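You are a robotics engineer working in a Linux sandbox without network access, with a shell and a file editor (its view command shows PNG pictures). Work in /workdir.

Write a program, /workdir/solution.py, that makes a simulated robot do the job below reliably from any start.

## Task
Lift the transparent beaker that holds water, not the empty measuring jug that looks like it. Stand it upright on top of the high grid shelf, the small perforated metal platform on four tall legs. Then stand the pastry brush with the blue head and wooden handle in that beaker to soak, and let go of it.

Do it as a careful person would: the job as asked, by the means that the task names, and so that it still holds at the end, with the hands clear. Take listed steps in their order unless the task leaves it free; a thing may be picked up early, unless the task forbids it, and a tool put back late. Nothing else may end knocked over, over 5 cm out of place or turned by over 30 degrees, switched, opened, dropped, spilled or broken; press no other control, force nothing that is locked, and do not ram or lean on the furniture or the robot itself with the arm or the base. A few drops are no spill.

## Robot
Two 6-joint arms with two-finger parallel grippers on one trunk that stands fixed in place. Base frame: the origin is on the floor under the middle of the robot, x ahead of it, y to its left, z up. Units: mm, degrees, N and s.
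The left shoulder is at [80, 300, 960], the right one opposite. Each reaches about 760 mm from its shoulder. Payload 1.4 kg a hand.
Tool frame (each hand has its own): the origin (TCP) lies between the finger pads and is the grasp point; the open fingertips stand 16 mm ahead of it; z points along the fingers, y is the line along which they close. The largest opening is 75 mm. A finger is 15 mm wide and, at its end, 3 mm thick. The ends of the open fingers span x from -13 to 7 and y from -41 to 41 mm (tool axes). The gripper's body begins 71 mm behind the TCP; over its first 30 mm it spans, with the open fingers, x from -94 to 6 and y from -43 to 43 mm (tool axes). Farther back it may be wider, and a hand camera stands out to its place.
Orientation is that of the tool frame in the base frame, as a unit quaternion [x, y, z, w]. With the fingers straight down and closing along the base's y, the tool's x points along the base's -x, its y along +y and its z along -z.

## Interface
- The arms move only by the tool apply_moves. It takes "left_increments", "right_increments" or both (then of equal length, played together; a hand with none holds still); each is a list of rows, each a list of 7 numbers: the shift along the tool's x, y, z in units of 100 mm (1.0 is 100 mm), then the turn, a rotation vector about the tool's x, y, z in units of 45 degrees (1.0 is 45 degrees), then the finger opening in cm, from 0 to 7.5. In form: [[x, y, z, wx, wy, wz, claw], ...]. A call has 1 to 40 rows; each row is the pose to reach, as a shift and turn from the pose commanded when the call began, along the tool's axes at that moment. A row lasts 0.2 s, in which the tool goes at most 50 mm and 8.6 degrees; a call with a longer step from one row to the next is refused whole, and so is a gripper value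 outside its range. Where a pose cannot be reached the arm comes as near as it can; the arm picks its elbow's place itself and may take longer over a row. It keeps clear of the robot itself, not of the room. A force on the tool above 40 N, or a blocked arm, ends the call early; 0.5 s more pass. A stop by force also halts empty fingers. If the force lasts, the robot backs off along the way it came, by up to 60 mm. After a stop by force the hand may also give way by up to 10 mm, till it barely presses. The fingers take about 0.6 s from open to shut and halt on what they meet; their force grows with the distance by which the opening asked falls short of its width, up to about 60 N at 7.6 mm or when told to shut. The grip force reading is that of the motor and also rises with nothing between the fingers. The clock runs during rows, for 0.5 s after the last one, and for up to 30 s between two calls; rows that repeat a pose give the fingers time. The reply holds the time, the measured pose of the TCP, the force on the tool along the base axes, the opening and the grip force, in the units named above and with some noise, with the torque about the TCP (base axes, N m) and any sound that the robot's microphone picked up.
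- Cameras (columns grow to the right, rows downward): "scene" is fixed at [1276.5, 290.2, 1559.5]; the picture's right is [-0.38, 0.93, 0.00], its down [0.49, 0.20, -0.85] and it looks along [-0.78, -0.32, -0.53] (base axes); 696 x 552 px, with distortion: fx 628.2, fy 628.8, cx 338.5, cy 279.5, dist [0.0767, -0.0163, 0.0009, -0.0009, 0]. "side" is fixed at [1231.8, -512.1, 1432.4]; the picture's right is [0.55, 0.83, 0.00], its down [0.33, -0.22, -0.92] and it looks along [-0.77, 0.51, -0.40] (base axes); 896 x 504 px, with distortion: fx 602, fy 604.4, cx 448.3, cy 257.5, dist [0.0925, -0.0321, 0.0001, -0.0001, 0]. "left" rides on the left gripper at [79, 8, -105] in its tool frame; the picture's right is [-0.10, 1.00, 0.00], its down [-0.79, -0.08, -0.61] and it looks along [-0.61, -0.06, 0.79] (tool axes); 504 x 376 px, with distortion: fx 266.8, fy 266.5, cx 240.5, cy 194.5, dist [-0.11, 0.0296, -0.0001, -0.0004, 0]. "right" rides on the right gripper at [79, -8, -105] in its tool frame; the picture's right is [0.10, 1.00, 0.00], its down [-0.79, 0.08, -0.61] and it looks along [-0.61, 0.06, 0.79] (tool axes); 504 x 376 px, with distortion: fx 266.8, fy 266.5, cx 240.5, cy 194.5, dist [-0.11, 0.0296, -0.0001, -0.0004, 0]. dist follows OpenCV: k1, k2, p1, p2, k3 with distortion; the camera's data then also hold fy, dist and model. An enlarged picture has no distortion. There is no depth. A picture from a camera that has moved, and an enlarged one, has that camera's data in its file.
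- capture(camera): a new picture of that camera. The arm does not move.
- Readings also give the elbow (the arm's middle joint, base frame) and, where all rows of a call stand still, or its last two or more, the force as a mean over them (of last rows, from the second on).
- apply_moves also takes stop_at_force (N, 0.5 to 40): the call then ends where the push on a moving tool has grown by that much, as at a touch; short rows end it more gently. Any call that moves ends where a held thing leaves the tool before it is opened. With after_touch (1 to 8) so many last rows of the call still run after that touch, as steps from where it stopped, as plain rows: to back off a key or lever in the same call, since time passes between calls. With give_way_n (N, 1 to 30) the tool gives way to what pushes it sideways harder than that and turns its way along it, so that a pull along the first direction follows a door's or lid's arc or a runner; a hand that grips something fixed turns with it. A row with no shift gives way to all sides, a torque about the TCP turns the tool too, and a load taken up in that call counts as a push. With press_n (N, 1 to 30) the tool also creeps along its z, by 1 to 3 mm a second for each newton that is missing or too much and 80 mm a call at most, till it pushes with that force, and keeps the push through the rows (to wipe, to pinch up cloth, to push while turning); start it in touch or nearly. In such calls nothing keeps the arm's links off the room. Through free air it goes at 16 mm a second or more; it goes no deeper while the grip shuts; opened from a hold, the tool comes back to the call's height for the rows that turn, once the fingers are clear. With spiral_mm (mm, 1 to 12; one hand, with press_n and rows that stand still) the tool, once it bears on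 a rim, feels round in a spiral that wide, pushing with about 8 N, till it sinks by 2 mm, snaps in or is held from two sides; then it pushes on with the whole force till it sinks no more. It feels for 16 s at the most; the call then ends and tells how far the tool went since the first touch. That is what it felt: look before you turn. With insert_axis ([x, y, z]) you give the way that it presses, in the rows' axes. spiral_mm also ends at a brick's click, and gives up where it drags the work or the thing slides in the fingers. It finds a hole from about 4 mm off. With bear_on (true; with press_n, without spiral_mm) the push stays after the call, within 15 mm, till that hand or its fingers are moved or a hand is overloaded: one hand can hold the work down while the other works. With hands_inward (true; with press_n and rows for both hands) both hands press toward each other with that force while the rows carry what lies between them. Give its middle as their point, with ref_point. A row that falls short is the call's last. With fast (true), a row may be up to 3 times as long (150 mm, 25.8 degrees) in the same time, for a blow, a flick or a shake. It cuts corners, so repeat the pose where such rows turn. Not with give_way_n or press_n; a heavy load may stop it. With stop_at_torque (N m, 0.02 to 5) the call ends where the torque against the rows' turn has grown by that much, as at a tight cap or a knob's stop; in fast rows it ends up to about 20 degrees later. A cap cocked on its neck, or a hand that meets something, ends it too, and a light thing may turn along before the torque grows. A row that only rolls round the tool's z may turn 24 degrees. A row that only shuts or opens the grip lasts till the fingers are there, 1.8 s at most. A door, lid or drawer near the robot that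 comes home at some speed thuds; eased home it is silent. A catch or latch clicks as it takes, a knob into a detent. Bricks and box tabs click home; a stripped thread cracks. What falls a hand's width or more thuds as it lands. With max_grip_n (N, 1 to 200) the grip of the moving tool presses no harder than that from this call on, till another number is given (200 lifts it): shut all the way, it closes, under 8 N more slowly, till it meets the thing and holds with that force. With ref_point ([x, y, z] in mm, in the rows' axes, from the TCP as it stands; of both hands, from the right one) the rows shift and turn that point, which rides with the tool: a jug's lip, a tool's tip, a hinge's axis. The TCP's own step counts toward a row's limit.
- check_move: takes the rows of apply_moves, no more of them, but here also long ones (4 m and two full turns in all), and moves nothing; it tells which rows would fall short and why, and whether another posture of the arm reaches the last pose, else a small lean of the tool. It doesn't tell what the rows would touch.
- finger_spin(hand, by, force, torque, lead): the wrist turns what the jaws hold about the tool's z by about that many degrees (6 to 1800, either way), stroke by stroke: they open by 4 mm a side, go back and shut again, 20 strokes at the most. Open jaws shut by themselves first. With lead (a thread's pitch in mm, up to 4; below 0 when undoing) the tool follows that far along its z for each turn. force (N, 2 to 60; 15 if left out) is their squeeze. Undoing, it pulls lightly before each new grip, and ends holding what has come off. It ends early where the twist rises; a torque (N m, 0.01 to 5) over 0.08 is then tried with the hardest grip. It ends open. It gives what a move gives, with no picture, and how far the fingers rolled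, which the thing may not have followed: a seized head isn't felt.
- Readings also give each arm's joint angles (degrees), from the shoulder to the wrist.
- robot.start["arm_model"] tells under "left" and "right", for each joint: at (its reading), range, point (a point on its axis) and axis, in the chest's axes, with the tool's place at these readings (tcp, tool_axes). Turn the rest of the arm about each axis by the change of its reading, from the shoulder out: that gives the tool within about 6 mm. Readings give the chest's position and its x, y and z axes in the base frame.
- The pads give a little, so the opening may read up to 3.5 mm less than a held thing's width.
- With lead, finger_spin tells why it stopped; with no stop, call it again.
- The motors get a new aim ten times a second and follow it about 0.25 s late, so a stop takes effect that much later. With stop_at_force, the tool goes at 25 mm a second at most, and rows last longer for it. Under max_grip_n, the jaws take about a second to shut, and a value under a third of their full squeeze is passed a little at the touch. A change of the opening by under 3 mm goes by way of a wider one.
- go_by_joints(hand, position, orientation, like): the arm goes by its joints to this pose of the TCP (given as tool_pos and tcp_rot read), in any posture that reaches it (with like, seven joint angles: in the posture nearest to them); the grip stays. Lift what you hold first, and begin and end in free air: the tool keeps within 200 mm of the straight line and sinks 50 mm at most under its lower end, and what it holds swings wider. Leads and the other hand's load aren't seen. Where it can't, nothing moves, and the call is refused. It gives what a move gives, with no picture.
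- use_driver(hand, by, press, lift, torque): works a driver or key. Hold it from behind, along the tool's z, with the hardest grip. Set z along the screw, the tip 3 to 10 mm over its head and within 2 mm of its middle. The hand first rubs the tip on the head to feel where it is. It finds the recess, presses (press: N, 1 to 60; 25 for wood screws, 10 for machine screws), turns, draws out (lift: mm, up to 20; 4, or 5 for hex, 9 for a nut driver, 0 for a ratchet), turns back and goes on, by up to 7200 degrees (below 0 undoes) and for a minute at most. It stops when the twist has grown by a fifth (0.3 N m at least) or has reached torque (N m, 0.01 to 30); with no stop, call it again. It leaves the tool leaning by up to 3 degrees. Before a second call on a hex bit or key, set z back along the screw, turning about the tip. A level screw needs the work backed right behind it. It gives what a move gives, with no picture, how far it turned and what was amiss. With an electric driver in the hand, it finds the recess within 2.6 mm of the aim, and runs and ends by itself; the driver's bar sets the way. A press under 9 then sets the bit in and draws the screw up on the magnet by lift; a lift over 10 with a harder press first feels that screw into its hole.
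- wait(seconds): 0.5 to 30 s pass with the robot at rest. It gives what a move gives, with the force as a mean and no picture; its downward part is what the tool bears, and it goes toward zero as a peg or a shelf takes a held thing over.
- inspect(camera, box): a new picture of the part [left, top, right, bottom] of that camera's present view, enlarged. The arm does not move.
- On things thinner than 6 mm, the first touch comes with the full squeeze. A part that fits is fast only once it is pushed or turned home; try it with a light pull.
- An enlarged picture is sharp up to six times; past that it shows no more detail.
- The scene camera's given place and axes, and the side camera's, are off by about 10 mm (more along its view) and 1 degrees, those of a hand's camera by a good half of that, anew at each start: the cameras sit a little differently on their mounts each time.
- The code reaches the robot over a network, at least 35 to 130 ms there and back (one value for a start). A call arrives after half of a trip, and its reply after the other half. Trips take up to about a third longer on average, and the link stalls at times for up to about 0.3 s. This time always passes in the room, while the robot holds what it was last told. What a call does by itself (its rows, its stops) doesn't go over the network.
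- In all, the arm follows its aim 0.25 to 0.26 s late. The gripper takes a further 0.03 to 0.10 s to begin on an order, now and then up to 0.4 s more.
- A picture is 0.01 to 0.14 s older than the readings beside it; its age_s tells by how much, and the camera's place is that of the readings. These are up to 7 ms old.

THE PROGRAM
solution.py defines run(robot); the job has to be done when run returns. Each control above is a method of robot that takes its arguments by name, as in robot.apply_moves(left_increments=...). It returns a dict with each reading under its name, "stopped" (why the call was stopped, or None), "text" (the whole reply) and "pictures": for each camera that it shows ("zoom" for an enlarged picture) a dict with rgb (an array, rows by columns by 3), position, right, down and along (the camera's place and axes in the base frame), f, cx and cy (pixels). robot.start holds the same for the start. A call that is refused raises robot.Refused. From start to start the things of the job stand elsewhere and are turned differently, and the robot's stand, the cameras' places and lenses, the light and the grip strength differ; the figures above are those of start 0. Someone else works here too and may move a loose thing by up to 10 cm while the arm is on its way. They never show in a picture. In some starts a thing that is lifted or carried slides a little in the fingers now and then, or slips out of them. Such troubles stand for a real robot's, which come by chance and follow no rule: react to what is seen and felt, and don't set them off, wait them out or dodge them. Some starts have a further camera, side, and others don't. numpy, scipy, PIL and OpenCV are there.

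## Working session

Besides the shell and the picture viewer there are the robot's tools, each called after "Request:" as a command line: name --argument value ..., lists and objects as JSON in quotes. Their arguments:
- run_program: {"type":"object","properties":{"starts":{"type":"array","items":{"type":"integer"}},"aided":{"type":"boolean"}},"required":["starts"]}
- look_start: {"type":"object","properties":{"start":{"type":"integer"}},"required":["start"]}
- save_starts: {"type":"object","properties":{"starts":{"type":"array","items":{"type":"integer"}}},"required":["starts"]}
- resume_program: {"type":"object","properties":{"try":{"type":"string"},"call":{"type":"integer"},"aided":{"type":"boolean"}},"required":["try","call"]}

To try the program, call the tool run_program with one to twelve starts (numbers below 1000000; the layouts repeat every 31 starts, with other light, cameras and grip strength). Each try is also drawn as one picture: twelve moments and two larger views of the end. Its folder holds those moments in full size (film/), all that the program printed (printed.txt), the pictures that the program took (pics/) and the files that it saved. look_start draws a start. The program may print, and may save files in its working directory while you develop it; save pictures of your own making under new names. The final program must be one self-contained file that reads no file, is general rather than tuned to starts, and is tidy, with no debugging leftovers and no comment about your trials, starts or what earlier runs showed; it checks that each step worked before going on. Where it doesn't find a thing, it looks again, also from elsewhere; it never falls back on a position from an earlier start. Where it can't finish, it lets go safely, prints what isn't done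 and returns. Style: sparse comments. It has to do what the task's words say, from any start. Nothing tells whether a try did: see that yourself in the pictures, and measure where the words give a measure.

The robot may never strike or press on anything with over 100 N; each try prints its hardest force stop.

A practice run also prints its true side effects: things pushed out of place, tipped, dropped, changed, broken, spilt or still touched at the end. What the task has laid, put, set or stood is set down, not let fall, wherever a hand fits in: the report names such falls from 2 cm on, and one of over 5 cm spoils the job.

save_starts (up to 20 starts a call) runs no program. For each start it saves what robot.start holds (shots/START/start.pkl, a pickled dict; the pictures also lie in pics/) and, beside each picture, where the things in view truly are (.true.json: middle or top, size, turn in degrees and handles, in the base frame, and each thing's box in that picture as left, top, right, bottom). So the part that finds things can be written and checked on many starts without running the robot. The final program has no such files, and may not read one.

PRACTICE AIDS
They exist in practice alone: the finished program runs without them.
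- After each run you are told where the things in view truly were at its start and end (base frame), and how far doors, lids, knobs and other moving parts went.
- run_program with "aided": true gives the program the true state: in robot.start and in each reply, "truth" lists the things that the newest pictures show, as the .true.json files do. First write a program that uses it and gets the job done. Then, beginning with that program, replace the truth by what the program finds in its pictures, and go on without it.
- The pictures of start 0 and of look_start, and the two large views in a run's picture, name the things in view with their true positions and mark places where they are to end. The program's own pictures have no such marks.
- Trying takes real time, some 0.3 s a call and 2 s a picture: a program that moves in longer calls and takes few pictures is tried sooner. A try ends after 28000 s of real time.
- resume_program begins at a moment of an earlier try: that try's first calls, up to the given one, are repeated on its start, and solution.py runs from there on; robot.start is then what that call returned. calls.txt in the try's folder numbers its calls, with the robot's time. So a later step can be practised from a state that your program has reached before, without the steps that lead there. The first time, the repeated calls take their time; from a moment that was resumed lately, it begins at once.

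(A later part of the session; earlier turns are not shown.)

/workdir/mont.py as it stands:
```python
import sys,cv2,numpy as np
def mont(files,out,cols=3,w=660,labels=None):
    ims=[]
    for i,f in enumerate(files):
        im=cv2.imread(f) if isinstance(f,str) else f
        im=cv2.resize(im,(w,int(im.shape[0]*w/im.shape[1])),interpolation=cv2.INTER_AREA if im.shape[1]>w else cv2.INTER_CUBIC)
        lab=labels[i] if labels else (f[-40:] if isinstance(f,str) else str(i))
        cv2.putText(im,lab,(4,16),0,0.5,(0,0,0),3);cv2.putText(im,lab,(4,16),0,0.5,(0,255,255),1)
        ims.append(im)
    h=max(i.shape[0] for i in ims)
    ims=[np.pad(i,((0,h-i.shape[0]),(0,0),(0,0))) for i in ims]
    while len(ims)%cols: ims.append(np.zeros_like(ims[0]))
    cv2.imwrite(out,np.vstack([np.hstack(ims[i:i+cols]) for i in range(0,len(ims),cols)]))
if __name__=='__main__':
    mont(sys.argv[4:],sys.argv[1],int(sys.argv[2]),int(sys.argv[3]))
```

```bash
cd /workdir; cat > summ.py <<'E'
import json,glob,pickle,os,numpy as np
def truth(s):
    seen={}
    for f in glob.glob(f'shots/{s}/pics/*.true.json'):
        for t in json.load(open(f))['things']: seen[t['name']]=t
    return seen
if __name__=='__main__':
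  for s in sorted(map(int,os.listdir('shots'))):
    st=pickle.load(open(f'shots/{s}/start.pkl','rb'))
    T=truth(s)
    b=T['transparent beaker'];sh=T['high grid shelf'];br=T['pastry brush']
    y=np.radians(b['yaw']); ax=np.array(b['centre'][:2])+13*np.array([np.cos(y),np.sin(y)])
    h=np.array(b['handles'][0][:2])
    R=np.array([60,-300]);L=np.array([60,300])
    n=np.linalg.norm
    print(s,'side' in st['pictures'],'shelf',sh['top'],'cup',ax.round(),'yaw',b['yaw'],'dR %.0f dL %.0f hR %.0f hL %.0f'%(n(ax-R),n(ax-L),n(h-R),n(h-L)),'brush',br['centre'],br['yaw'],'bR %.0f bL %.0f'%(n(br['handles'][0][:2]-R),n(br['handles'][0][:2]-L)),[k for k in T if k not in('transparent beaker','high grid shelf','pastry brush','beaker','measuring cup') and 'wax' not in k])
E
python3 summ.py
```

```text
0 True shelf [631.0, -252.0, 1041.0] cup [783. -72.] yaw -4.0 dR 758 dL 813 hR 679 hL 734 brush [568.0, -30.0, 866.0] -98.0 bR 598 bL 590 []
1 True shelf [581.0, -252.0, 1041.0] cup [681. -84.] yaw 173.0 dR 657 dL 730 hR 736 hL 809 brush [518.0, 99.0, 866.0] -79.0 bR 628 bL 480 []
2 True shelf [631.0, -252.0, 1041.0] cup [775. -58.] yaw 91.0 dR 755 dL 799 hR 734 hL 843 brush [620.0, 103.0, 866.0] -104.0 bR 720 bL 591 []
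3 True shelf [581.0, -152.0, 1041.0] cup [673.  10.] yaw -100.0 dR 687 dL 678 hR 743 hL 662 brush [553.0, 108.0, 866.0] -81.0 bR 660 bL 511 []
4 True shelf [631.0, -202.0, 1041.0] cup [750.  -5.] yaw 0.0 dR 750 dL 754 hR 671 hL 676 brush [576.0, 167.0, 866.0] 103.0 bR 678 bL 552 []
5 True shelf [581.0, -252.0, 1041.0] cup [705. -70.] yaw 47.0 dR 684 dL 744 hR 609 hL 729 brush [547.0, 101.0, 866.0] 83.0 bR 603 bL 537 []
6 True shelf [631.0, -202.0, 1041.0] cup [764. -20.] yaw -26.0 dR 757 dL 773 hR 702 hL 687 brush [590.0, 22.0, 866.0] -76.0 bR 633 bL 574 []
7 True shelf [581.0, -152.0, 1041.0] cup [701.  12.] yaw -36.0 dR 713 dL 702 hR 677 hL 618 brush [554.0, 94.0, 866.0] -96.0 bR 659 bL 526 []
8 True shelf [631.0, -202.0, 1041.0] cup [720. -23.] yaw 173.0 dR 716 dL 735 hR 792 hL 817 brush [592.0, 96.0, 866.0] -86.0 bR 686 bL 555 []
9 True shelf [581.0, -152.0, 1041.0] cup [734.  12.] yaw -143.0 dR 742 dL 733 hR 827 hL 778 brush [601.0, 216.0, 866.0] 139.0 bR 752 bL 580 []
10 True shelf [581.0, -252.0, 1041.0] cup [704. -81.] yaw -20.0 dR 680 dL 749 hR 615 hL 664 brush [523.0, -32.0, 866.0] 103.0 bR 525 bL 600 []
11 True shelf [581.0, -202.0, 1041.0] cup [703. -38.] yaw -25.0 dR 694 dL 726 hR 639 hL 641 brush [591.0, 183.0, 866.0] -171.0 bR 750 bL 580 []
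12 True shelf [581.0, -152.0, 1041.0] cup [700.  45.] yaw 0.0 dR 727 dL 689 hR 652 hL 609 brush [617.0, 230.0, 866.0] 75.0 bR 736 bL 557 []
13 True shelf [581.0, -202.0, 1041.0] cup [700.  -5.] yaw 0.0 dR 705 dL 709 hR 627 hL 632 brush [579.0, 176.0, 866.0] -79.0 bR 725 bL 519 []
14 True shelf [631.0, -252.0, 1041.0] cup [750. -55.] yaw 0.0 dR 732 dL 776 hR 651 hL 700 brush [588.0, -45.0, 866.0] 87.0 bR 569 bL 651 []
15 True shelf [581.0, -202.0, 1041.0] cup [712. -18.] yaw -24.0 dR 710 dL 725 hR 655 hL 639 brush [527.0, 50.0, 866.0] 98.0 bR 566 bL 553 []
16 True shelf [581.0, -252.0, 1041.0] cup [707. -92.] yaw -87.0 dR 679 dL 756 hR 707 hL 712 brush [520.0, 28.0, 866.0] -90.0 bR 588 bL 516 []
17 True shelf [581.0, -202.0, 1041.0] cup [700.  -5.] yaw 0.0 dR 705 dL 709 hR 627 hL 632 brush [523.0, 141.0, 866.0] 94.0 bR 615 bL 506 []
18 True shelf [631.0, -202.0, 1041.0] cup [764. -15.] yaw 106.0 dR 760 dL 771 hR 756 hL 829 brush [598.0, 31.0, 866.0] 96.0 bR 616 bL 623 []
19 True shelf [581.0, -252.0, 1041.0] cup [709. -91.] yaw 1.0 dR 682 dL 758 hR 600 hL 686 brush [565.0, 90.0, 866.0] -14.0 bR 615 bL 509 []
20 True shelf [581.0, -252.0, 1041.0] cup [688. -64.] yaw -169.0 dR 671 dL 726 hR 756 hL 793 brush [585.0, 101.0, 866.0] 33.0 bR 622 bL 539 []
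21 True shelf [581.0, -252.0, 1041.0] cup [ 669. -102.] yaw -86.0 dR 640 dL 730 hR 667 hL 681 brush [516.0, 57.0, 866.0] 88.0 bR 555 bL 535 []
22 True shelf [631.0, -202.0, 1041.0] cup [750.  -5.] yaw 0.0 dR 750 dL 754 hR 671 hL 676 brush [580.0, 77.0, 866.0] 78.0 bR 614 bL 575 []
23 True shelf [631.0, -252.0, 1041.0] cup [752. -94.] yaw -104.0 dR 722 dL 796 hR 770 hL 777 brush [628.0, 95.0, 866.0] -174.0 bR 726 bL 638 []
24 True shelf [581.0, -202.0, 1041.0] cup [734. -37.] yaw 1.0 dR 724 dL 753 hR 644 hL 678 brush [595.0, 32.0, 866.0] 91.0 bR 611 bL 618 []
25 True shelf [581.0, -202.0, 1041.0] cup [687. -14.] yaw -179.0 dR 689 dL 701 hR 769 hL 779 brush [519.0, 39.0, 866.0] -85.0 bR 591 bL 507 []
26 True shelf [581.0, -202.0, 1041.0] cup [713. -34.] yaw -147.0 dR 705 dL 734 hR 791 hL 781 brush [535.0, 12.0, 866.0] -72.0 bR 580 bL 527 []
27 True shelf [581.0, -252.0, 1041.0] cup [718. -69.] yaw 25.0 dR 697 dL 754 hR 612 hL 707 brush [526.0, -14.0, 866.0] 73.0 bR 518 bL 574 []
28 True shelf [631.0, -152.0, 1041.0] cup [794.  46.] yaw 15.0 dR 811 dL 776 hR 726 hL 706 brush [567.0, 183.0, 866.0] -103.0 bR 733 bL 522 []
29 True shelf [581.0, -202.0, 1041.0] cup [680. -27.] yaw 159.0 dR 677 dL 701 hR 742 hL 787 brush [582.0, 187.0, 866.0] 76.0 bR 682 bL 534 []
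30 True shelf [581.0, -202.0, 1041.0] cup [707.  11.] yaw 177.0 dR 718 dL 709 hR 794 hL 790 brush [520.0, 46.0, 866.0] 98.0 bR 558 bL 549 []
```

```bash
cd /workdir; mkdir -p src; cat > src/kin.py <<'E'
import numpy as np, cv2
from scipy.spatial.transform import Rotation as Rot
UP = np.array([0., 0., 1.])
def unit(v):
    v = np.asarray(v, float); return v / np.linalg.norm(v)
def rotv(v): return Rot.from_rotvec(v).as_matrix()
def tool_rot(yaw, pitch, roll=0.):
    """Fingers point to heading yaw, pitch degrees below level; roll 0 has the camera underneath."""
    a, p = np.radians([yaw, pitch])
    z = np.array([np.cos(a)*np.cos(p), np.sin(a)*np.cos(p), -np.sin(p)])
    y = np.array([-np.sin(a), np.cos(a), 0.])
    return np.column_stack([np.cross(y, z), y, z]) @ rotv([0, 0, np.radians(roll)])
BASE = {'left': np.array([60., 300., 960.]), 'right': np.array([60., -300., 960.])}
L1, L2, BEND, L3, TCPO = 264., 252.2, 13.77, 74., np.array([44., 0., 166.7])
def ik(hand, p, R):
    w = p - R @ TCPO - BASE[hand]
    a = np.arctan2(w[1], w[0])
    e, n = np.array([np.cos(a), np.sin(a), 0]), np.array([-np.sin(a), np.cos(a), 0])
    z = R[:, 2]
    q5 = np.degrees(np.arcsin(np.clip(z @ n, -1, 1)))
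    s = np.arctan2(z @ e, z[2])
    if s < -np.pi/2: s += 2*np.pi
    d = e*np.sin(s) + UP*np.cos(s)
    x0 = np.cross(n, d)
    q6 = np.degrees(np.arctan2(np.cross(x0, R[:, 0]) @ z, x0 @ R[:, 0]))
    r, h = w @ e - 20 - L3*np.sin(s), w[2] - L3*np.cos(s)
    D = np.hypot(r, h)
    c = np.clip((D*D - L1*L1 - L2*L2)/(2*L1*L2), -1, 1)
    el = np.arccos(c)
    q2 = np.degrees(np.arctan2(r, h) - np.arctan2(L2*np.sin(el), L1 + L2*c))
    q3 = np.degrees(el) + BEND
    return np.array([np.degrees(a), q2, q3, np.degrees(s) - q2 - q3, q5, q6]), D
E
cat > tmp/t1.py <<'E'
import sys; sys.path.insert(0,'src')
from kin import *
import pickle
for s in (0,1,12):
    st=pickle.load(open(f'shots/{s}/start.pkl','rb'))
    for h in ('left','right'):
        print(ik(h,np.array(st[h+'_tool_pos']),Rot.from_quat(st[h+'_tcp_rot']).as_matrix())[0].round(1), st[h+'_joint angles'])
for z in (930,950,975,1120,1145):
  out=[]
  for pitch in (0,10,15,20,25,30,35,40,45,60,75,90):
    best=0
    for r in range(200,800,2):
        q,D=ik('right',np.array([60+r,-300,z]),tool_rot(0,pitch))
        if D<512 and abs(q[3])<86: best=r
    out.append((pitch,best))
  print(z,out)
E
python3 tmp/t1.py
cat src/kin.py > solution.py; cat >> solution.py <<'E'
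import pickle
def proj(c,P):
    d=np.asarray(P,float)-c['position']; return np.array([c['cx']+c['f']*(d@c['right'])/(d@c['along']), c['cy']+c['f']*(d@c['down'])/(d@c['along'])])
def run(robot):
    T={t['name']:t for t in robot.start['truth']['things']} if isinstance(robot.start['truth'],dict) else {t['name']:t for t in robot.start['truth']}
    print(T)
    b=np.array(T['transparent beaker']['centre'])
    for cam in ('scene','side'):
        u=proj(robot.start['pictures'][cam],b)
        r=robot.inspect(camera=cam,box=[int(u[0]-75),int(u[1]-75),int(u[0]+75),int(u[1]+75)])
        print(r['text'],{k:(v if k!='rgb' else v.shape) for k,v in r['pictures']['zoom'].items()})
    def go(h,p,R):
        r=robot.go_by_joints(hand=h,position=list(map(float,p)),orientation=list(map(float,Rot.from_matrix(R).as_quat())))
        print(r['text'], ik(h,np.array(p,float),R)); return r
    go('left',[400,300,1000],tool_rot(0,80))
    d=b[:2]-BASE['left'][:2]; a=np.degrees(np.arctan2(d[1],d[0])); e=np.r_[unit(d),0]
    for back,z,pitch in ((250,1050,70),(170,1040,50),(150,990,25)):
        p=b-e*back; p[2]=z
        go('left',p,tool_rot(a,pitch))
        r=robot.capture(camera='left')
        u=proj(r['pictures']['left'],b)
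        r=robot.inspect(camera='left',box=[int(max(0,u[0]-110)),int(max(0,u[1]-100)),int(u[0]+110),int(u[1]+100)])
    r=robot.apply_moves(left_increments=[[0,0,-0.1,0,0,0,7.5]])
    print(r['text'], r.keys(), r['pictures'].keys())
    robot.capture(camera='side')
E
```

```text
[-0.3 26.5 93.2 59.9  0.3  0.4] [0.3, 26.6, 0.0, 93.2, 59.9, 90.4, -0.3]
[-0.3 26.8 93.2 59.6  0.5 -0.3] [-0.3, 26.7, 0.0, 93.3, 59.5, 89.5, -0.3]
[ 0.  26.7 92.7 61.  -0.3  0.2] [0.0, 26.6, 0.0, 92.8, 60.9, 89.7, -0.2]
[  0.2   7.9 118.3  53.7   0.3  -0.2] [0.2, 8.0, 0.0, 118.3, 53.6, 89.7, -0.2]
[ 0.3 26.4 92.3 62.3 -0.5  0.3] [-0.3, 26.5, 0.0, 92.2, 62.2, 89.6, -0.3]
[-0.2 26.8 93.1 60.6  0.3 -0.3] [-0.3, 26.8, 0.0, 93.2, 60.5, 89.6, -0.3]
930 [(0, 772), (10, 758), (15, 746), (20, 734), (25, 718), (30, 702), (35, 682), (40, 662), (45, 640), (60, 572), (75, 504), (90, 428)]
950 [(0, 770), (10, 754), (15, 744), (20, 730), (25, 714), (30, 696), (35, 676), (40, 656), (45, 634), (60, 564), (75, 494), (90, 408)]
975 [(0, 768), (10, 750), (15, 738), (20, 722), (25, 706), (30, 688), (35, 666), (40, 644), (45, 622), (60, 550), (75, 480), (90, 380)]
1120 [(0, 730), (10, 698), (15, 678), (20, 656), (25, 632), (30, 606), (35, 578), (40, 550), (45, 520), (60, 426), (75, 0), (90, 0)]
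1145 [(0, 718), (10, 684), (15, 662), (20, 638), (25, 612), (30, 586), (35, 556), (40, 526), (45, 494), (60, 366), (75, 0), (90, 0)]
```

Request:
run_program --starts '[2]' --aided true

```text
start 2: the program crashed; ended at 1 s after 4 calls; force stops 0; side effects: none; picture: runs/003_start2/film.png
truly, at the start (base frame, mm): transparent beaker middle [775.0, -71.0, 928.0], turned 91.0 degrees; high grid shelf top [631.0, -252.0, 1041.0], turned 0.0 degrees; pastry brush middle [620.0, 103.0, 866.0], turned -104.0 degrees; beaker top [775.0, -58.0, 877.0], turned 91.0 degrees; measuring cup middle [757.0, 296.0, 877.0], turned 0.0 degrees; wax paper box lid middle [772.0, 520.0, 919.0], turned to 18.6 degrees (shut 0.0, open 130.0); wax paper box middle [769.0, 532.0, 886.0], turned 18.0 degrees; wax paper roll middle [768.0, 534.0, 883.0], turned 18.0 degrees
truly, at the end (base frame, mm): transparent beaker middle [775.0, -71.0, 928.0], turned 91.0 degrees; high grid shelf top [631.0, -252.0, 1041.0], turned 0.0 degrees; pastry brush middle [620.0, 103.0, 866.0], turned -104.0 degrees; beaker top [775.0, -58.0, 877.0], turned 91.0 degrees; measuring cup middle [757.0, 296.0, 877.0], turned 0.0 degrees; wax paper box lid middle [772.0, 520.0, 919.0], turned to 18.6 degrees (shut 0.0, open 130.0)
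truly, parts that move: wax paper box lid turns from 0 (shut) to 130 (open) degrees: 18.6 at the start, 18.6 to 18.6 on the way, 18.6 at the end
0, 130.0]}, 'wax paper box': {'name': 'wax paper box', 'centre': [769.0, 532.0, 886.0], 'size': [322.0, 52.0, 52.0], 'yaw': 18.0, 'tilt': 0, 'foot_top_z': [860.0, 912.0]}, 'wax paper roll': {'name': 'wax paper roll', 'centre': [768.0, 534.0, 883.0], 'size': [302.0, 38.0, 38.0], 'yaw': 18.0, 'tilt': 7, 'foot_top_z': [862.0, 904.0]}}
3.67 times; it has an f, cx and cy of its own {'position': array([ 264.6, -497.5, 1770.2]), 'right': array([ 0.8305, -0.557 ,  0.    ]), 'down': array([-0.4719, -0.7036, -0.5313]), 'along': array([ 0.2959,  0.4413, -0.8472]), 'f': 2632.2, 'cx': -114.4, 'cy': 510.4, 'age_s': 0.026, 'rgb': (549, 696, 3)}
3.43 times; it has an f, cx and cy of its own {'position': array([1422. ,  244.3, 1284.8]), 'right': array([-0.2666,  0.9638,  0.    ]), 'down': array([ 0.2138,  0.0591, -0.9751]), 'along': array([-0.9398, -0.2599, -0.2219]), 'f': 2015.5, 'cx': 791.9, 'cy': -238.6, 'age_s': 0.017, 'rgb': (506, 896, 3)}
time: 1.1
left_tool_pos: [400.3, 299.8, 1001.1]
left_tcp_rot: [0.002, 0.996, 0.002, 0.09]
left_force: [-4.5, -0.7, -3.2]
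left_moment: [0.04, -0.04, 0.0]
left_opening: 75.2
left_grasp_force: 0.1
left_joint angles: [0.2, 15.5, 0.0, 81.2, 73.0, 90.3, -0.1]
left_elbow: [149.0, 300.8, 1216.2]
right_tool_pos: [397.1, -299.1, 884.3]
right_tcp_rot: [-0.005, 1.0, -0.003, 0.0]
right_force: [0.9, 0.6, -0.3]
right_moment: [-0.02, -0.02, 0.02]
right_opening: 74.7
right_grasp_force: 0.1
right_joint angles: [0.4, 26.8, 0.0, 93.3, 59.9, 90.4, -0.3]
right_elbow: [199.7, -297.8, 1196.9]
chest position: [-0.0, -0.1, 960.1]
chest axes: [[1.0, 0.0, 0.0], [0.0, 1.0, 0.0], [0.0, 0.0, 1.0]] (array([ 0.        , 15.64188934, 81.19097047, 73.1671402 ,  0.        ,
        0.        ]), np.float64(429.45223428104214))
Traceback (most recent call last):
  File "solution.py", line 51, in run
    go('left',p,tool_rot(a,pitch))
    ~~^^^^^^^^^^^^^^^^^^^^^^^^^^^^
  File "solution.py", line 45, in go
    r=robot.go_by_joints(hand=h,position=list(map(float,p)),orientation=list(map(float,Rot.from_matrix(R).as_quat())))
Refused: it found no way there; nothing moved
```

```bash
cd /workdir; ls -R runs/003_start2; cat runs/003_start2/calls.txt; python3 mont.py tmp/a.png 2 900 runs/003_start2/pics/*zoom*.png
```

```text
runs/003_start2:
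calls.txt
film
film.png
pics
printed.txt
solution.py

runs/003_start2/film:
00_0s.png
01_0s.png
02_0s.png
03_0s.png
04_0s.png
05_0s.png
06_1s.png
07_1s.png
08_1s.png
09_1s.png
10_1s.png
11_1s.png

runs/003_start2/pics:
000_left.json
000_left.png
000_right.json
000_right.png
000_scene.json
000_scene.png
000_side.json
000_side.png
001_zoom.json
001_zoom.png
002_zoom.json
002_zoom.png
1 0.1 s inspect
2 0.1 s inspect
3 1.1 s go_by_joints
```

View /workdir/tmp/a.png

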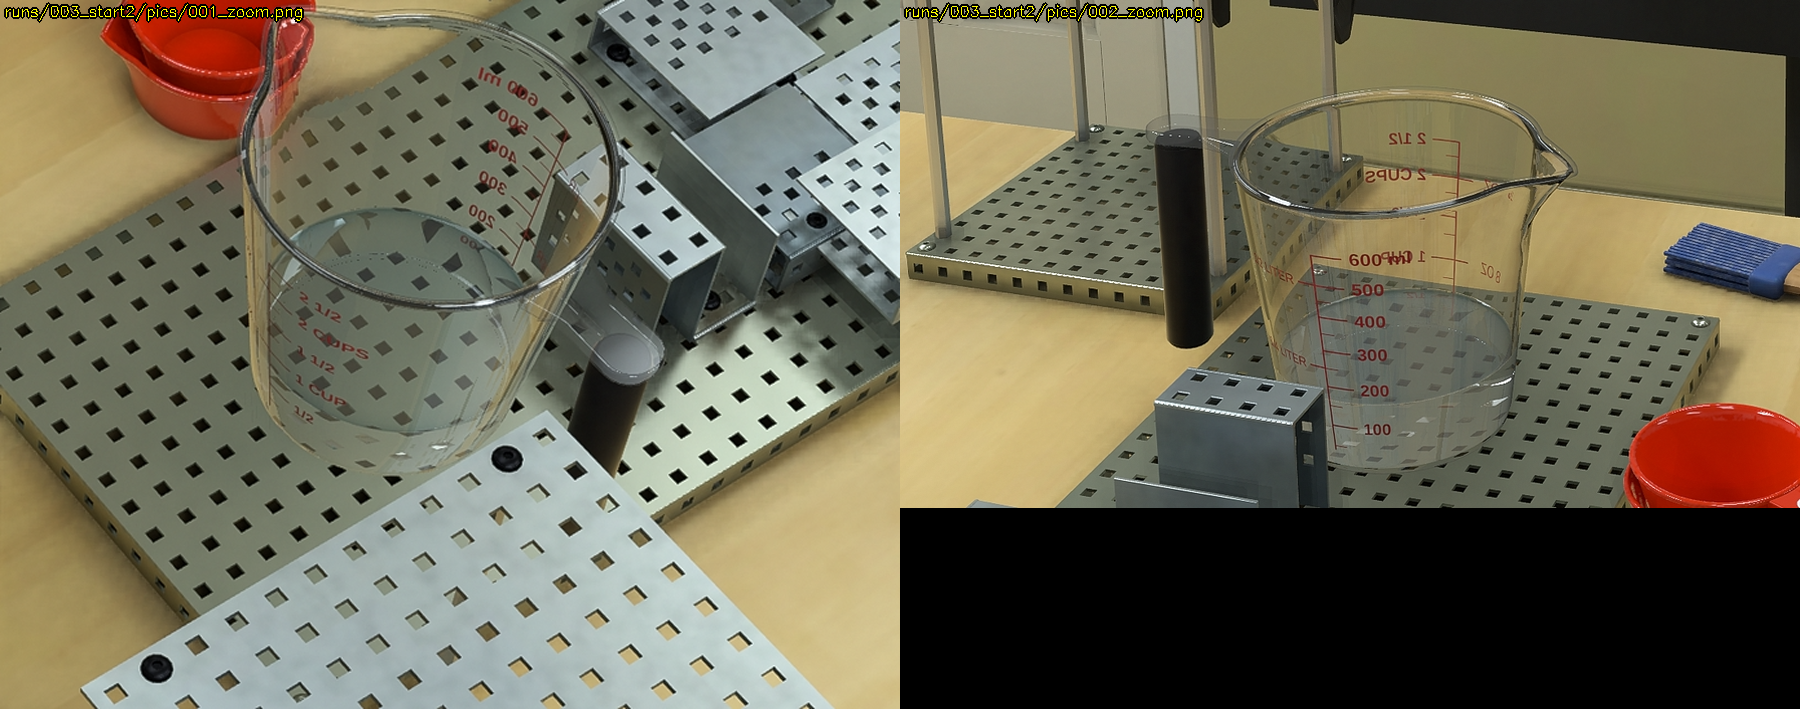

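```bash
cd /workdir; cat src/kin.py > solution.py; cat >> solution.py <<'E'
def proj(c,P):
    d=np.asarray(P,float)-c['position']; return np.array([c['cx']+c['f']*(d@c['right'])/(d@c['along']), c['cy']+c['f']*(d@c['down'])/(d@c['along'])])
def run(robot):
    T={t['name']:t for t in robot.start['truth']['things']} if isinstance(robot.start['truth'],dict) else {t['name']:t for t in robot.start['truth']}
    b=np.array(T['transparent beaker']['centre'])
    def go(h,p,R):
        try:
            r=robot.go_by_joints(hand=h,position=list(map(float,p)),orientation=list(map(float,Rot.from_matrix(R).as_quat())))
        except robot.Refused as e:
            print('refused',e,ik(h,np.array(p,float),R)); return
        print(np.round(p), r[h+'_tool_pos'],r[h+'_force'],r[h+'_joint angles'], ik(h,np.array(p,float),R)); return r
    go('left',[400,300,1000],tool_rot(0,80))
    d=b[:2]-BASE['left'][:2]; a=np.degrees(np.arctan2(d[1],d[0])); e=np.r_[unit(d),0]
    for rad,z,pitch,roll in ((430,1020,70,0),(520,1040,55,0),(600,1040,40,0),(620,1060,30,90),(620,1060,30,-90),(660,980,20,0)):
        p=BASE['left']+e*rad; p[2]=z
        go('left',p,tool_rot(a,pitch,roll))
        r=robot.capture(camera='left')
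        u=proj(r['pictures']['left'],b)
    r=robot.apply_moves(left_increments=[[0,0,-0.1,0,0,0,7.5]])
    print(r['text'], r.keys(), r['pictures'].keys())
    for cam in ('scene','side'):
        u=proj(robot.start['pictures'][cam],p-e*60)
        r=robot.inspect(camera=cam,box=[int(u[0]-110),int(u[1]-80),int(u[0]+110),int(u[1]+80)])
    r=robot.apply_moves(left_increments=[[0,0,0,0,0,0,0]]*4)
    for cam in ('scene','side'):
        u=proj(robot.start['pictures'][cam],p-e*60)
        r=robot.inspect(camera=cam,box=[int(u[0]-110),int(u[1]-80),int(u[0]+110),int(u[1]+80)])
    robot.capture(camera='left')
    print(robot.check_move(left_increments=[[0,0,1,0,0,0,0],[0,0,2,0,0,0,0]]))
E
```

```text
(no output)
```

Request:
run_program --starts '[2]' --aided true

```text
start 2: the program ran to its end; ended at 12 s after 21 calls; force stops 0; side effects: none; picture: runs/004_start2/film.png
truly, at the start (base frame, mm): transparent beaker middle [775.0, -71.0, 928.0], turned 91.0 degrees; high grid shelf top [631.0, -252.0, 1041.0], turned 0.0 degrees; pastry brush middle [620.0, 103.0, 866.0], turned -104.0 degrees; beaker top [775.0, -58.0, 877.0], turned 91.0 degrees; measuring cup middle [757.0, 296.0, 877.0], turned 0.0 degrees; wax paper box lid middle [772.0, 520.0, 919.0], turned to 18.6 degrees (shut 0.0, open 130.0); wax paper box middle [769.0, 532.0, 886.0], turned 18.0 degrees; wax paper roll middle [768.0, 534.0, 883.0], turned 18.0 degrees
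truly, at the end (base frame, mm): transparent beaker middle [775.0, -71.0, 928.0], turned 91.0 degrees; high grid shelf top [631.0, -252.0, 1041.0], turned 0.0 degrees; pastry brush middle [620.0, 103.0, 866.0], turned -104.0 degrees; beaker top [775.0, -58.0, 877.0], turned 91.0 degrees; measuring cup middle [821.0, 108.0, 875.0], turned 63.0 degrees; measuring cup middle [828.0, 113.0, 882.0], turned 63.0 degrees; measuring cup middle [757.0, 296.0, 877.0], turned 0.0 degrees; screwdriver middle [958.0, 175.0, 928.0], turned 0.0 degrees
truly, parts that move: wax paper box lid turns from 0 (shut) to 130 (open) degrees: 18.6 at the start, 18.6 to 18.6 on the way, 18.6 at the end
07]
left_opening: 75.2
left_grasp_force: 0.1
left_joint angles: [27.3, 42.2, 0.0, 75.1, -5.4, 89.7, 0.2]
left_elbow: [234.5, 207.5, 1153.8]
right_tool_pos: [397.1, -299.3, 884.3]
right_tcp_rot: [-0.005, 1.0, -0.003, 0.0]
right_force: [0.3, 0.1, 0.7]
right_moment: [-0.01, 0.01, -0.03]
right_opening: 74.7
right_grasp_force: 0.0
right_joint angles: [0.3, 26.8, 0.0, 93.3, 59.9, 90.4, -0.3]
right_elbow: [199.7, -297.8, 1196.9]
left joints allow a turn about the tool's z of: [110.0, -110.0]
chest position: [-0.0, -0.1, 960.1]
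chest axes: [[1.0, 0.0, 0.0], [0.0, 1.0, 0.0], [0.0, 0.0, 1.0]] dict_keys(['stopped', 'text', 'time', 'left_tool_pos', 'left_tcp_rot', 'left_force', 'left_moment', 'left_opening', 'left_grasp_force', 'left_joint angles', 'left_elbow', 'right_tool_pos', 'right_tcp_rot', 'right_force', 'right_moment', 'right_opening', 'right_grasp_force', 'right_joint angles', 'right_elbow', "left joints allow a turn about the tool's z of", 'chest position', 'chest axes', 'truth', 'pictures']) dict_keys([])
{'stopped': None, 'text': 'left hand would fall short: row 1, 2 (row 1: the arm is stretched; short by 12.0 mm and 0.0 degrees; no clear posture reaches the last pose from here)', 'left hand would fall short': 'row 1, 2 (row 1: the arm is stretched; short by 12.0 mm and 0.0 degrees; no clear posture reaches the last pose from here)', 'truth': [{'name': 'transparent beaker', 'centre': [775.0, -71.0, 928.0], 'size': [169.0, 113.0, 110.0], 'yaw': 91.0, 'tilt': 0, 'foot_top_z': [873.0, 983.0], 'handles': [[777.0, -144.0, 941.0]]}, {'name': 'high grid shelf', 'top': [631.0, -252.0, 1041.0], 'size': [152.0, 152.0], 'yaw': 0.0}, {'name': 'pastry brush', 'centre': [620.0, 103.0, 866.0], 'size': [206.0, 36.0, 11.0], 'yaw': -104.0, 'tilt': 0, 'foot_top_z': [860.0, 871.0], 'handles': [[629.0, 141.0, 865.0]]}, {'name': 'beaker', 'top': [775.0, -58.0, 877.0], 'size': [60.0, 60.0], 'yaw': 91.0}, {'name': 'measuring cup', 'centre': [821.0, 108.0, 875.0], 'size': [125.0, 73.0, 31.0], 'yaw': 63.0, 'tilt': 0, 'foot_top_z': [860.0, 891.0]}, {'name': 'measuring cup', 'centre': [828.0, 113.0, 882.0], 'size': [137.0, 61.0, 37.0], 'yaw': 63.0, 'tilt': 0, 'foot_top_z': [864.0, 901.0]}, {'name': 'measuring cup', 'centre': [757.0, 296.0, 877.0], 'size': [151.0, 83.0, 35.0], 'yaw': 0.0, 'tilt': 0, 'foot_top_z': [860.0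, 895.0]}, {'name': 'screwdriver', 'centre': [958.0, 175.0, 928.0], 'size': [36.0, 236.0, 36.0], 'yaw': 0.0, 'tilt': 0, 'foot_top_z': [910.0, 946.0]}], 'pictures': {}}
```

```bash
cd /workdir; R=runs/004_start2; head -12 $R/printed.txt; ls $R/pics/*.png; python3 mont.py tmp/a.png 3 600 $(ls $R/pics/*left.png | tail -7);  python3 mont.py tmp/b.png 2 800 $R/pics/*zoom.png
```

```text
[ 400  300 1000] [402.2, 300.2, 1000.6] [4.3, -0.8, 1.9] [0.1, 15.5, 0.0, 81.3, 72.5, 90.1, -0.2] (array([ 0.        , 15.64188934, 81.19097047, 73.1671402 ,  0.        ,
        0.        ]), np.float64(429.45223428104214))
[ 442.  102. 1020.] [441.1, 99.3, 1022.3] [-0.3, -0.5, -0.6] [27.6, 28.3, 0.0, 59.4, 71.8, 89.9, 0.8] (array([-2.74239463e+01,  2.86578116e+01,  5.90986496e+01,  7.22435389e+01,
        2.83749657e-16,  4.82784244e-16]), np.float64(476.3598051942824))
[ 522.   61. 1040.] [520.1, 59.4, 1041.1] [-10.6, 5.5, -7.3] [27.6, 38.2, 0.0, 43.4, 63.3, 89.9, 0.1] (array([-2.74239463e+01,  3.86413576e+01,  4.27043508e+01,  6.36542916e+01,
       -2.65482945e-15,  6.87345912e-16]), np.float64(499.8404679101))
[ 593.   24. 1040.] [587.8, 24.8, 1035.8] [-8.9, 4.0, -4.8] [27.5, 44.2, 0.0, 41.5, 45.6, 89.9, 0.0] (array([-2.74239463e+01,  4.43747014e+01,  4.09675426e+01,  4.46577560e+01,
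       -8.68302423e-16, -1.04048965e-15]), np.float64(501.73654227101144))
[ 610.   14. 1060.] [612.4, 13.7, 1060.6] [8.6, -5.2, 2.0] [32.5, 32.8, 0.0, 71.4, 15.5, 94.1, -87.3] (array([-32.70923267,  32.40011457,  71.92285805,  15.78284637,
         4.5755654 ,  87.35172312]), np.float64(451.180905944341))
[ 610.   14. 1060.] [609.4, 13.1, 1056.6] [-6.9, 2.8, -3.0] [22.4, 32.6, 0.0, 72.0, 15.9, 85.7, 87.3] (array([-22.13865999,  32.40011457,  71.92285805,  15.78284637,
        -4.5755654 , -87.35172312]), np.float64(451.1809059443411))
runs/004_start2/pics/000_left.png
runs/004_start2/pics/000_right.png
runs/004_start2/pics/000_scene.png
runs/004_start2/pics/000_side.png
runs/004_start2/pics/003_left.png
runs/004_start2/pics/005_left.png
runs/004_start2/pics/007_left.png
runs/004_start2/pics/010_left.png
runs/004_start2/pics/012_left.png
runs/004_start2/pics/014_left.png
runs/004_start2/pics/016_zoom.png
runs/004_start2/pics/017_zoom.png
runs/004_start2/pics/020_zoom.png
runs/004_start2/pics/021_zoom.png
runs/004_start2/pics/022_left.png
```

View /workdir/tmp/a.png

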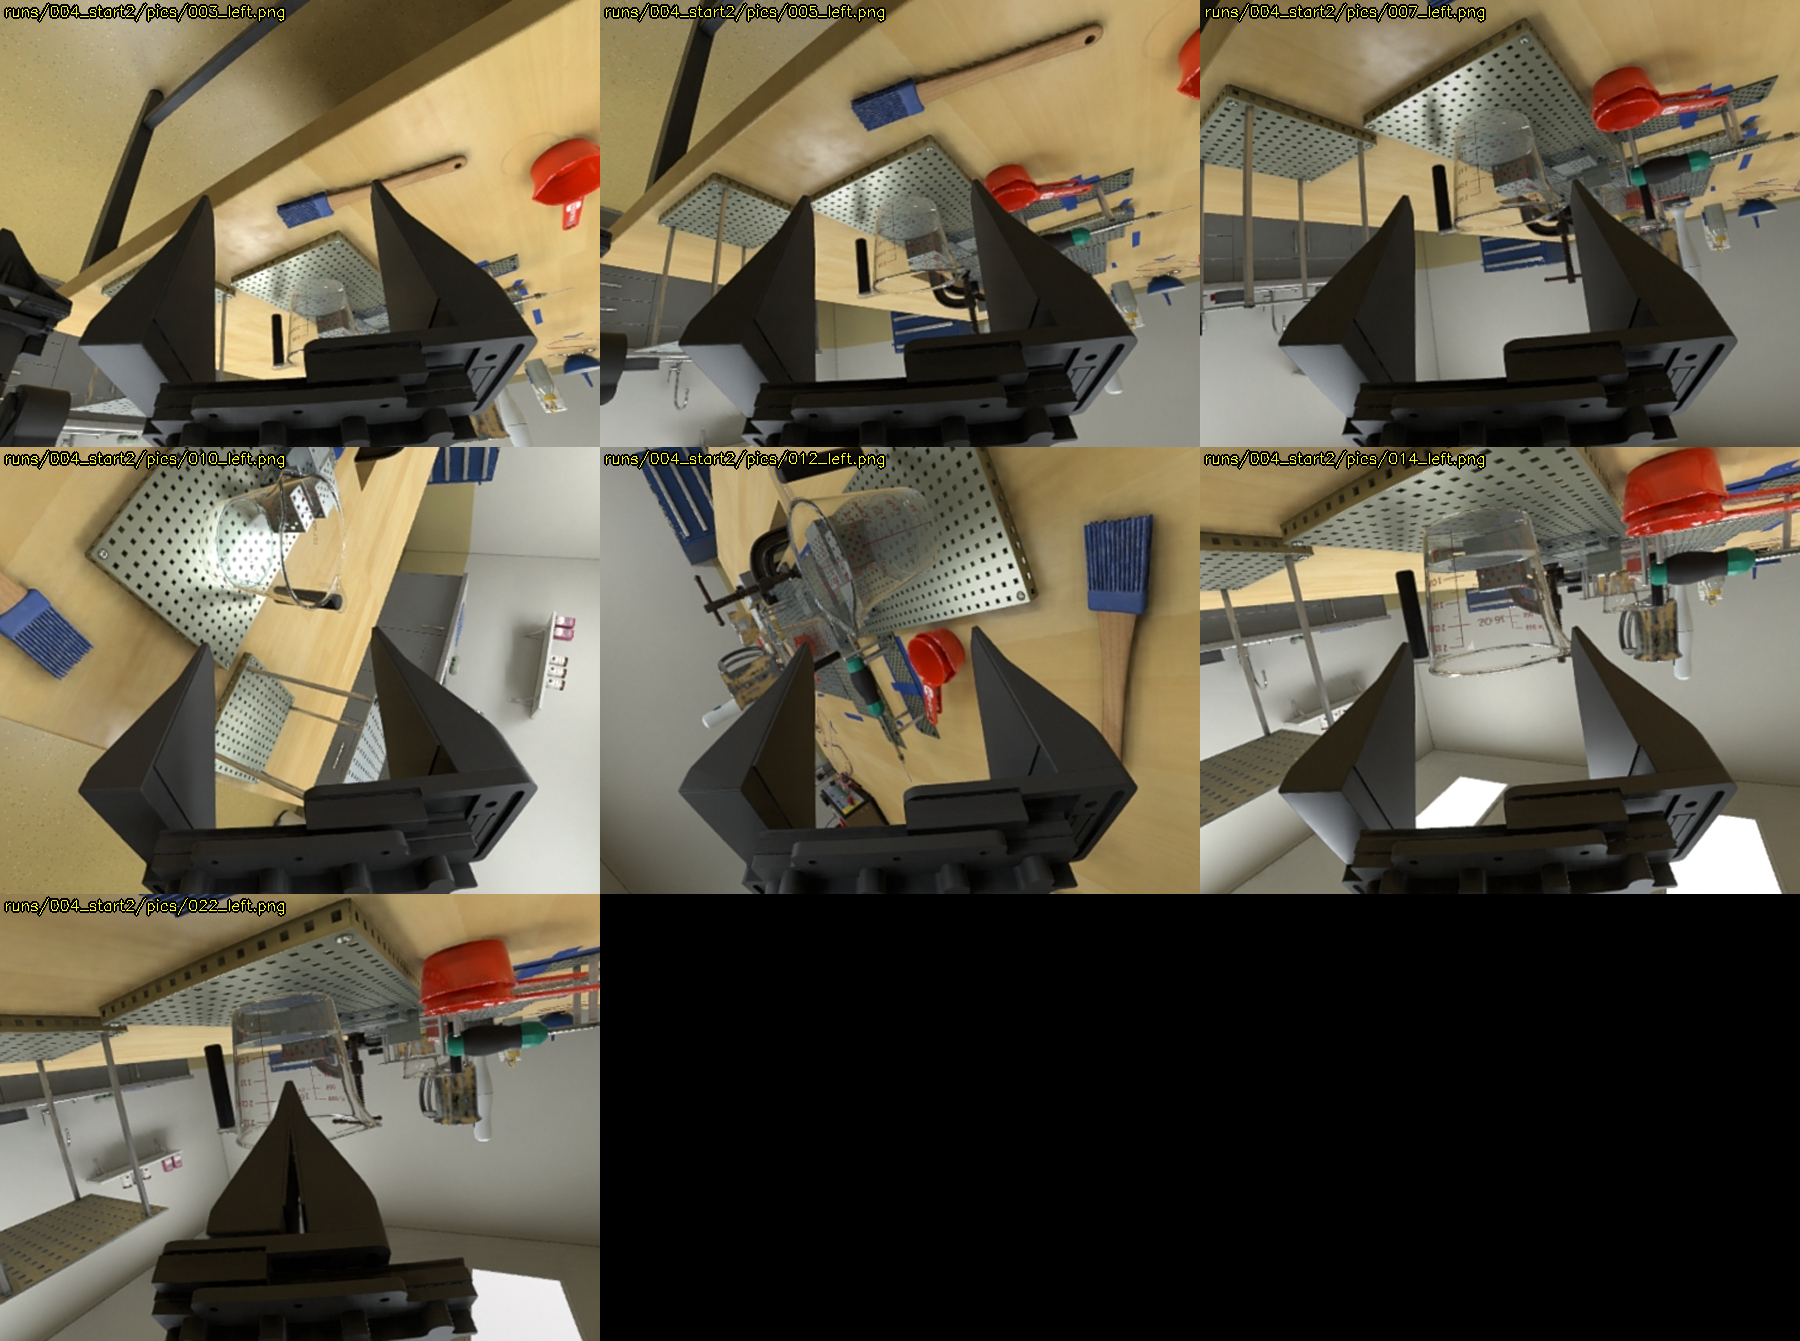

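View /workdir/tmp/b.png

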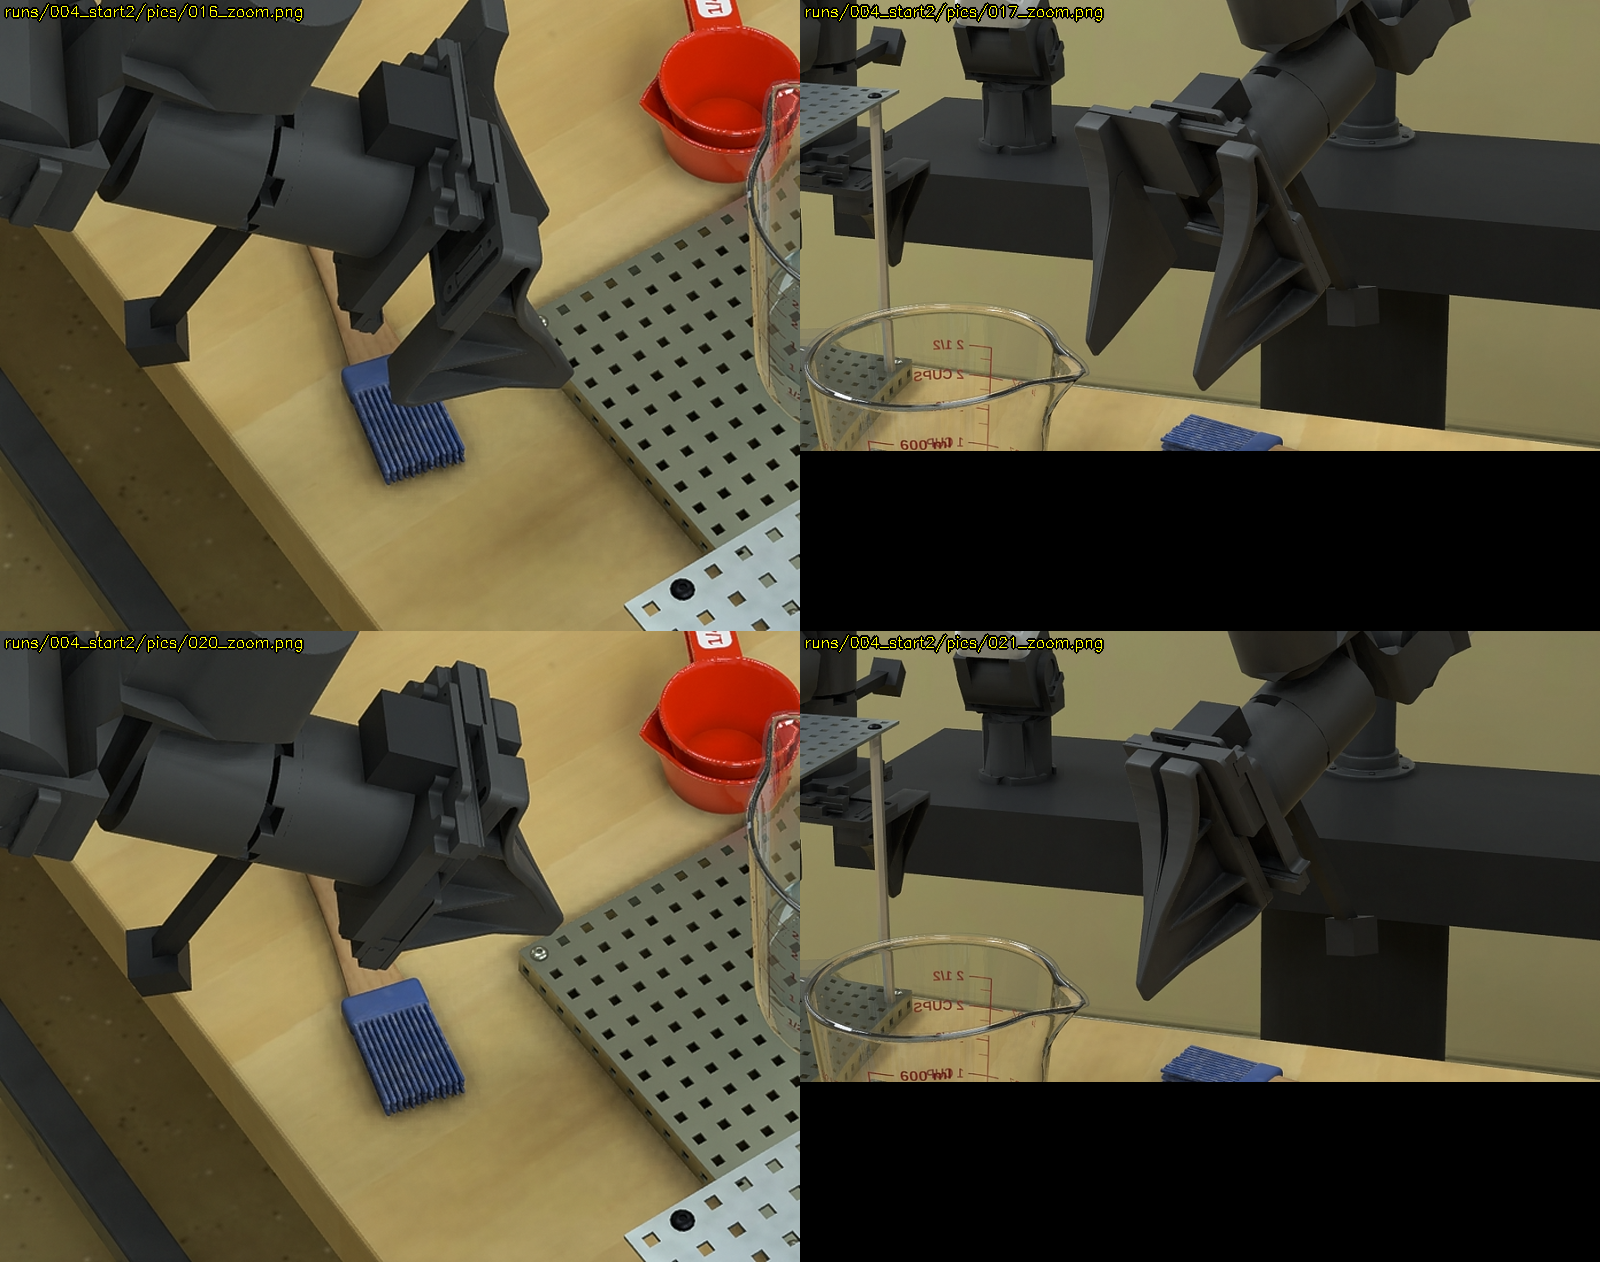

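```bash
cd /workdir; cat > dev.py <<'E'
import sys,json,glob,pickle,os,cv2,numpy as np
sys.path.insert(0,'/workdir/src')
from mont import mont
def load(png):
    c=json.load(open(png[:-4]+'.json'))
    for k in ('position','right','down','along','dist'):
        if k in c: c[k]=np.array(c[k],float)
    c['rgb']=cv2.imread(png)[:,:,::-1].copy()
    return c
def proj(c,P):
    d=np.atleast_2d(np.asarray(P,float))-c['position']
    z=d@c['along']; x=d@c['right']/z; y=d@c['down']/z
    if 'dist' in c:
        k1,k2,p1,p2,k3=c['dist']; r=x*x+y*y; g=1+k1*r+k2*r*r
        x,y=x*g+2*p1*x*y+p2*(r+2*x*x),y*g+p1*(r+2*y*y)+2*p2*x*y
    return np.c_[c['cx']+c['f']*x,c['cy']+c.get('fy',c['f'])*y]
def line(im,c,P,col,s=1):
    P=np.array(P,float)
    if ((P-c['position'])@c['along']).min()<10: return
    cv2.polylines(im,[np.round(((proj(c,P)+.5)*s-.5)*8).astype(np.int32)],False,col,1,cv2.LINE_AA,3)
def circ(x,y,z,r,n=48):
    a=np.linspace(0,2*np.pi,n); return np.c_[x+r*np.cos(a),y+r*np.sin(a),np.full(n,z)]
def draw_truth(c,T,s=1):
    im=cv2.resize(c['rgb'][:,:,::-1],None,fx=s,fy=s,interpolation=cv2.INTER_CUBIC)
    b=T['transparent beaker'];y=np.radians(b['yaw']);e=np.array([np.cos(y),np.sin(y),0]);a=np.array(b['centre'])+13*e
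    line(im,c,circ(a[0],a[1],983,56),(0,255,0),s);line(im,c,circ(a[0],a[1],873,43),(0,255,0),s)
    h=a-86.5*e; line(im,c,[[h[0],h[1],900],[h[0],h[1],980]],(0,255,0),s)
    t=np.array(T['high grid shelf']['top'])
    for dz in (0,-168): line(im,c,[t+[76*i,76*j,dz] for i,j in((1,1),(1,-1),(-1,-1),(-1,1),(1,1))],(0,255,0),s)
    b=T['pastry brush'];y=np.radians(b['yaw']);e=np.array([np.cos(y),np.sin(y),0]);n=np.array([-e[1],e[0],0])
    line(im,c,[np.array(b['centre'])+103*i*e+18*j*n for i,j in((1,1),(1,-1),(-1,-1),(-1,1),(1,1))],(0,255,0),s)
    return im
E
cat > tmp/t2.py <<'E'
import sys; sys.path.insert(0,'.')
from dev import *
from summ import truth
T=truth(2)
fs=sorted(glob.glob('runs/004_start2/pics/0*left.png'))[1:7]
mont([draw_truth(load(f),T,1.3) for f in fs],'tmp/a.png',3,655)
E
python3 tmp/t2.py
```

```text
(no output)
```

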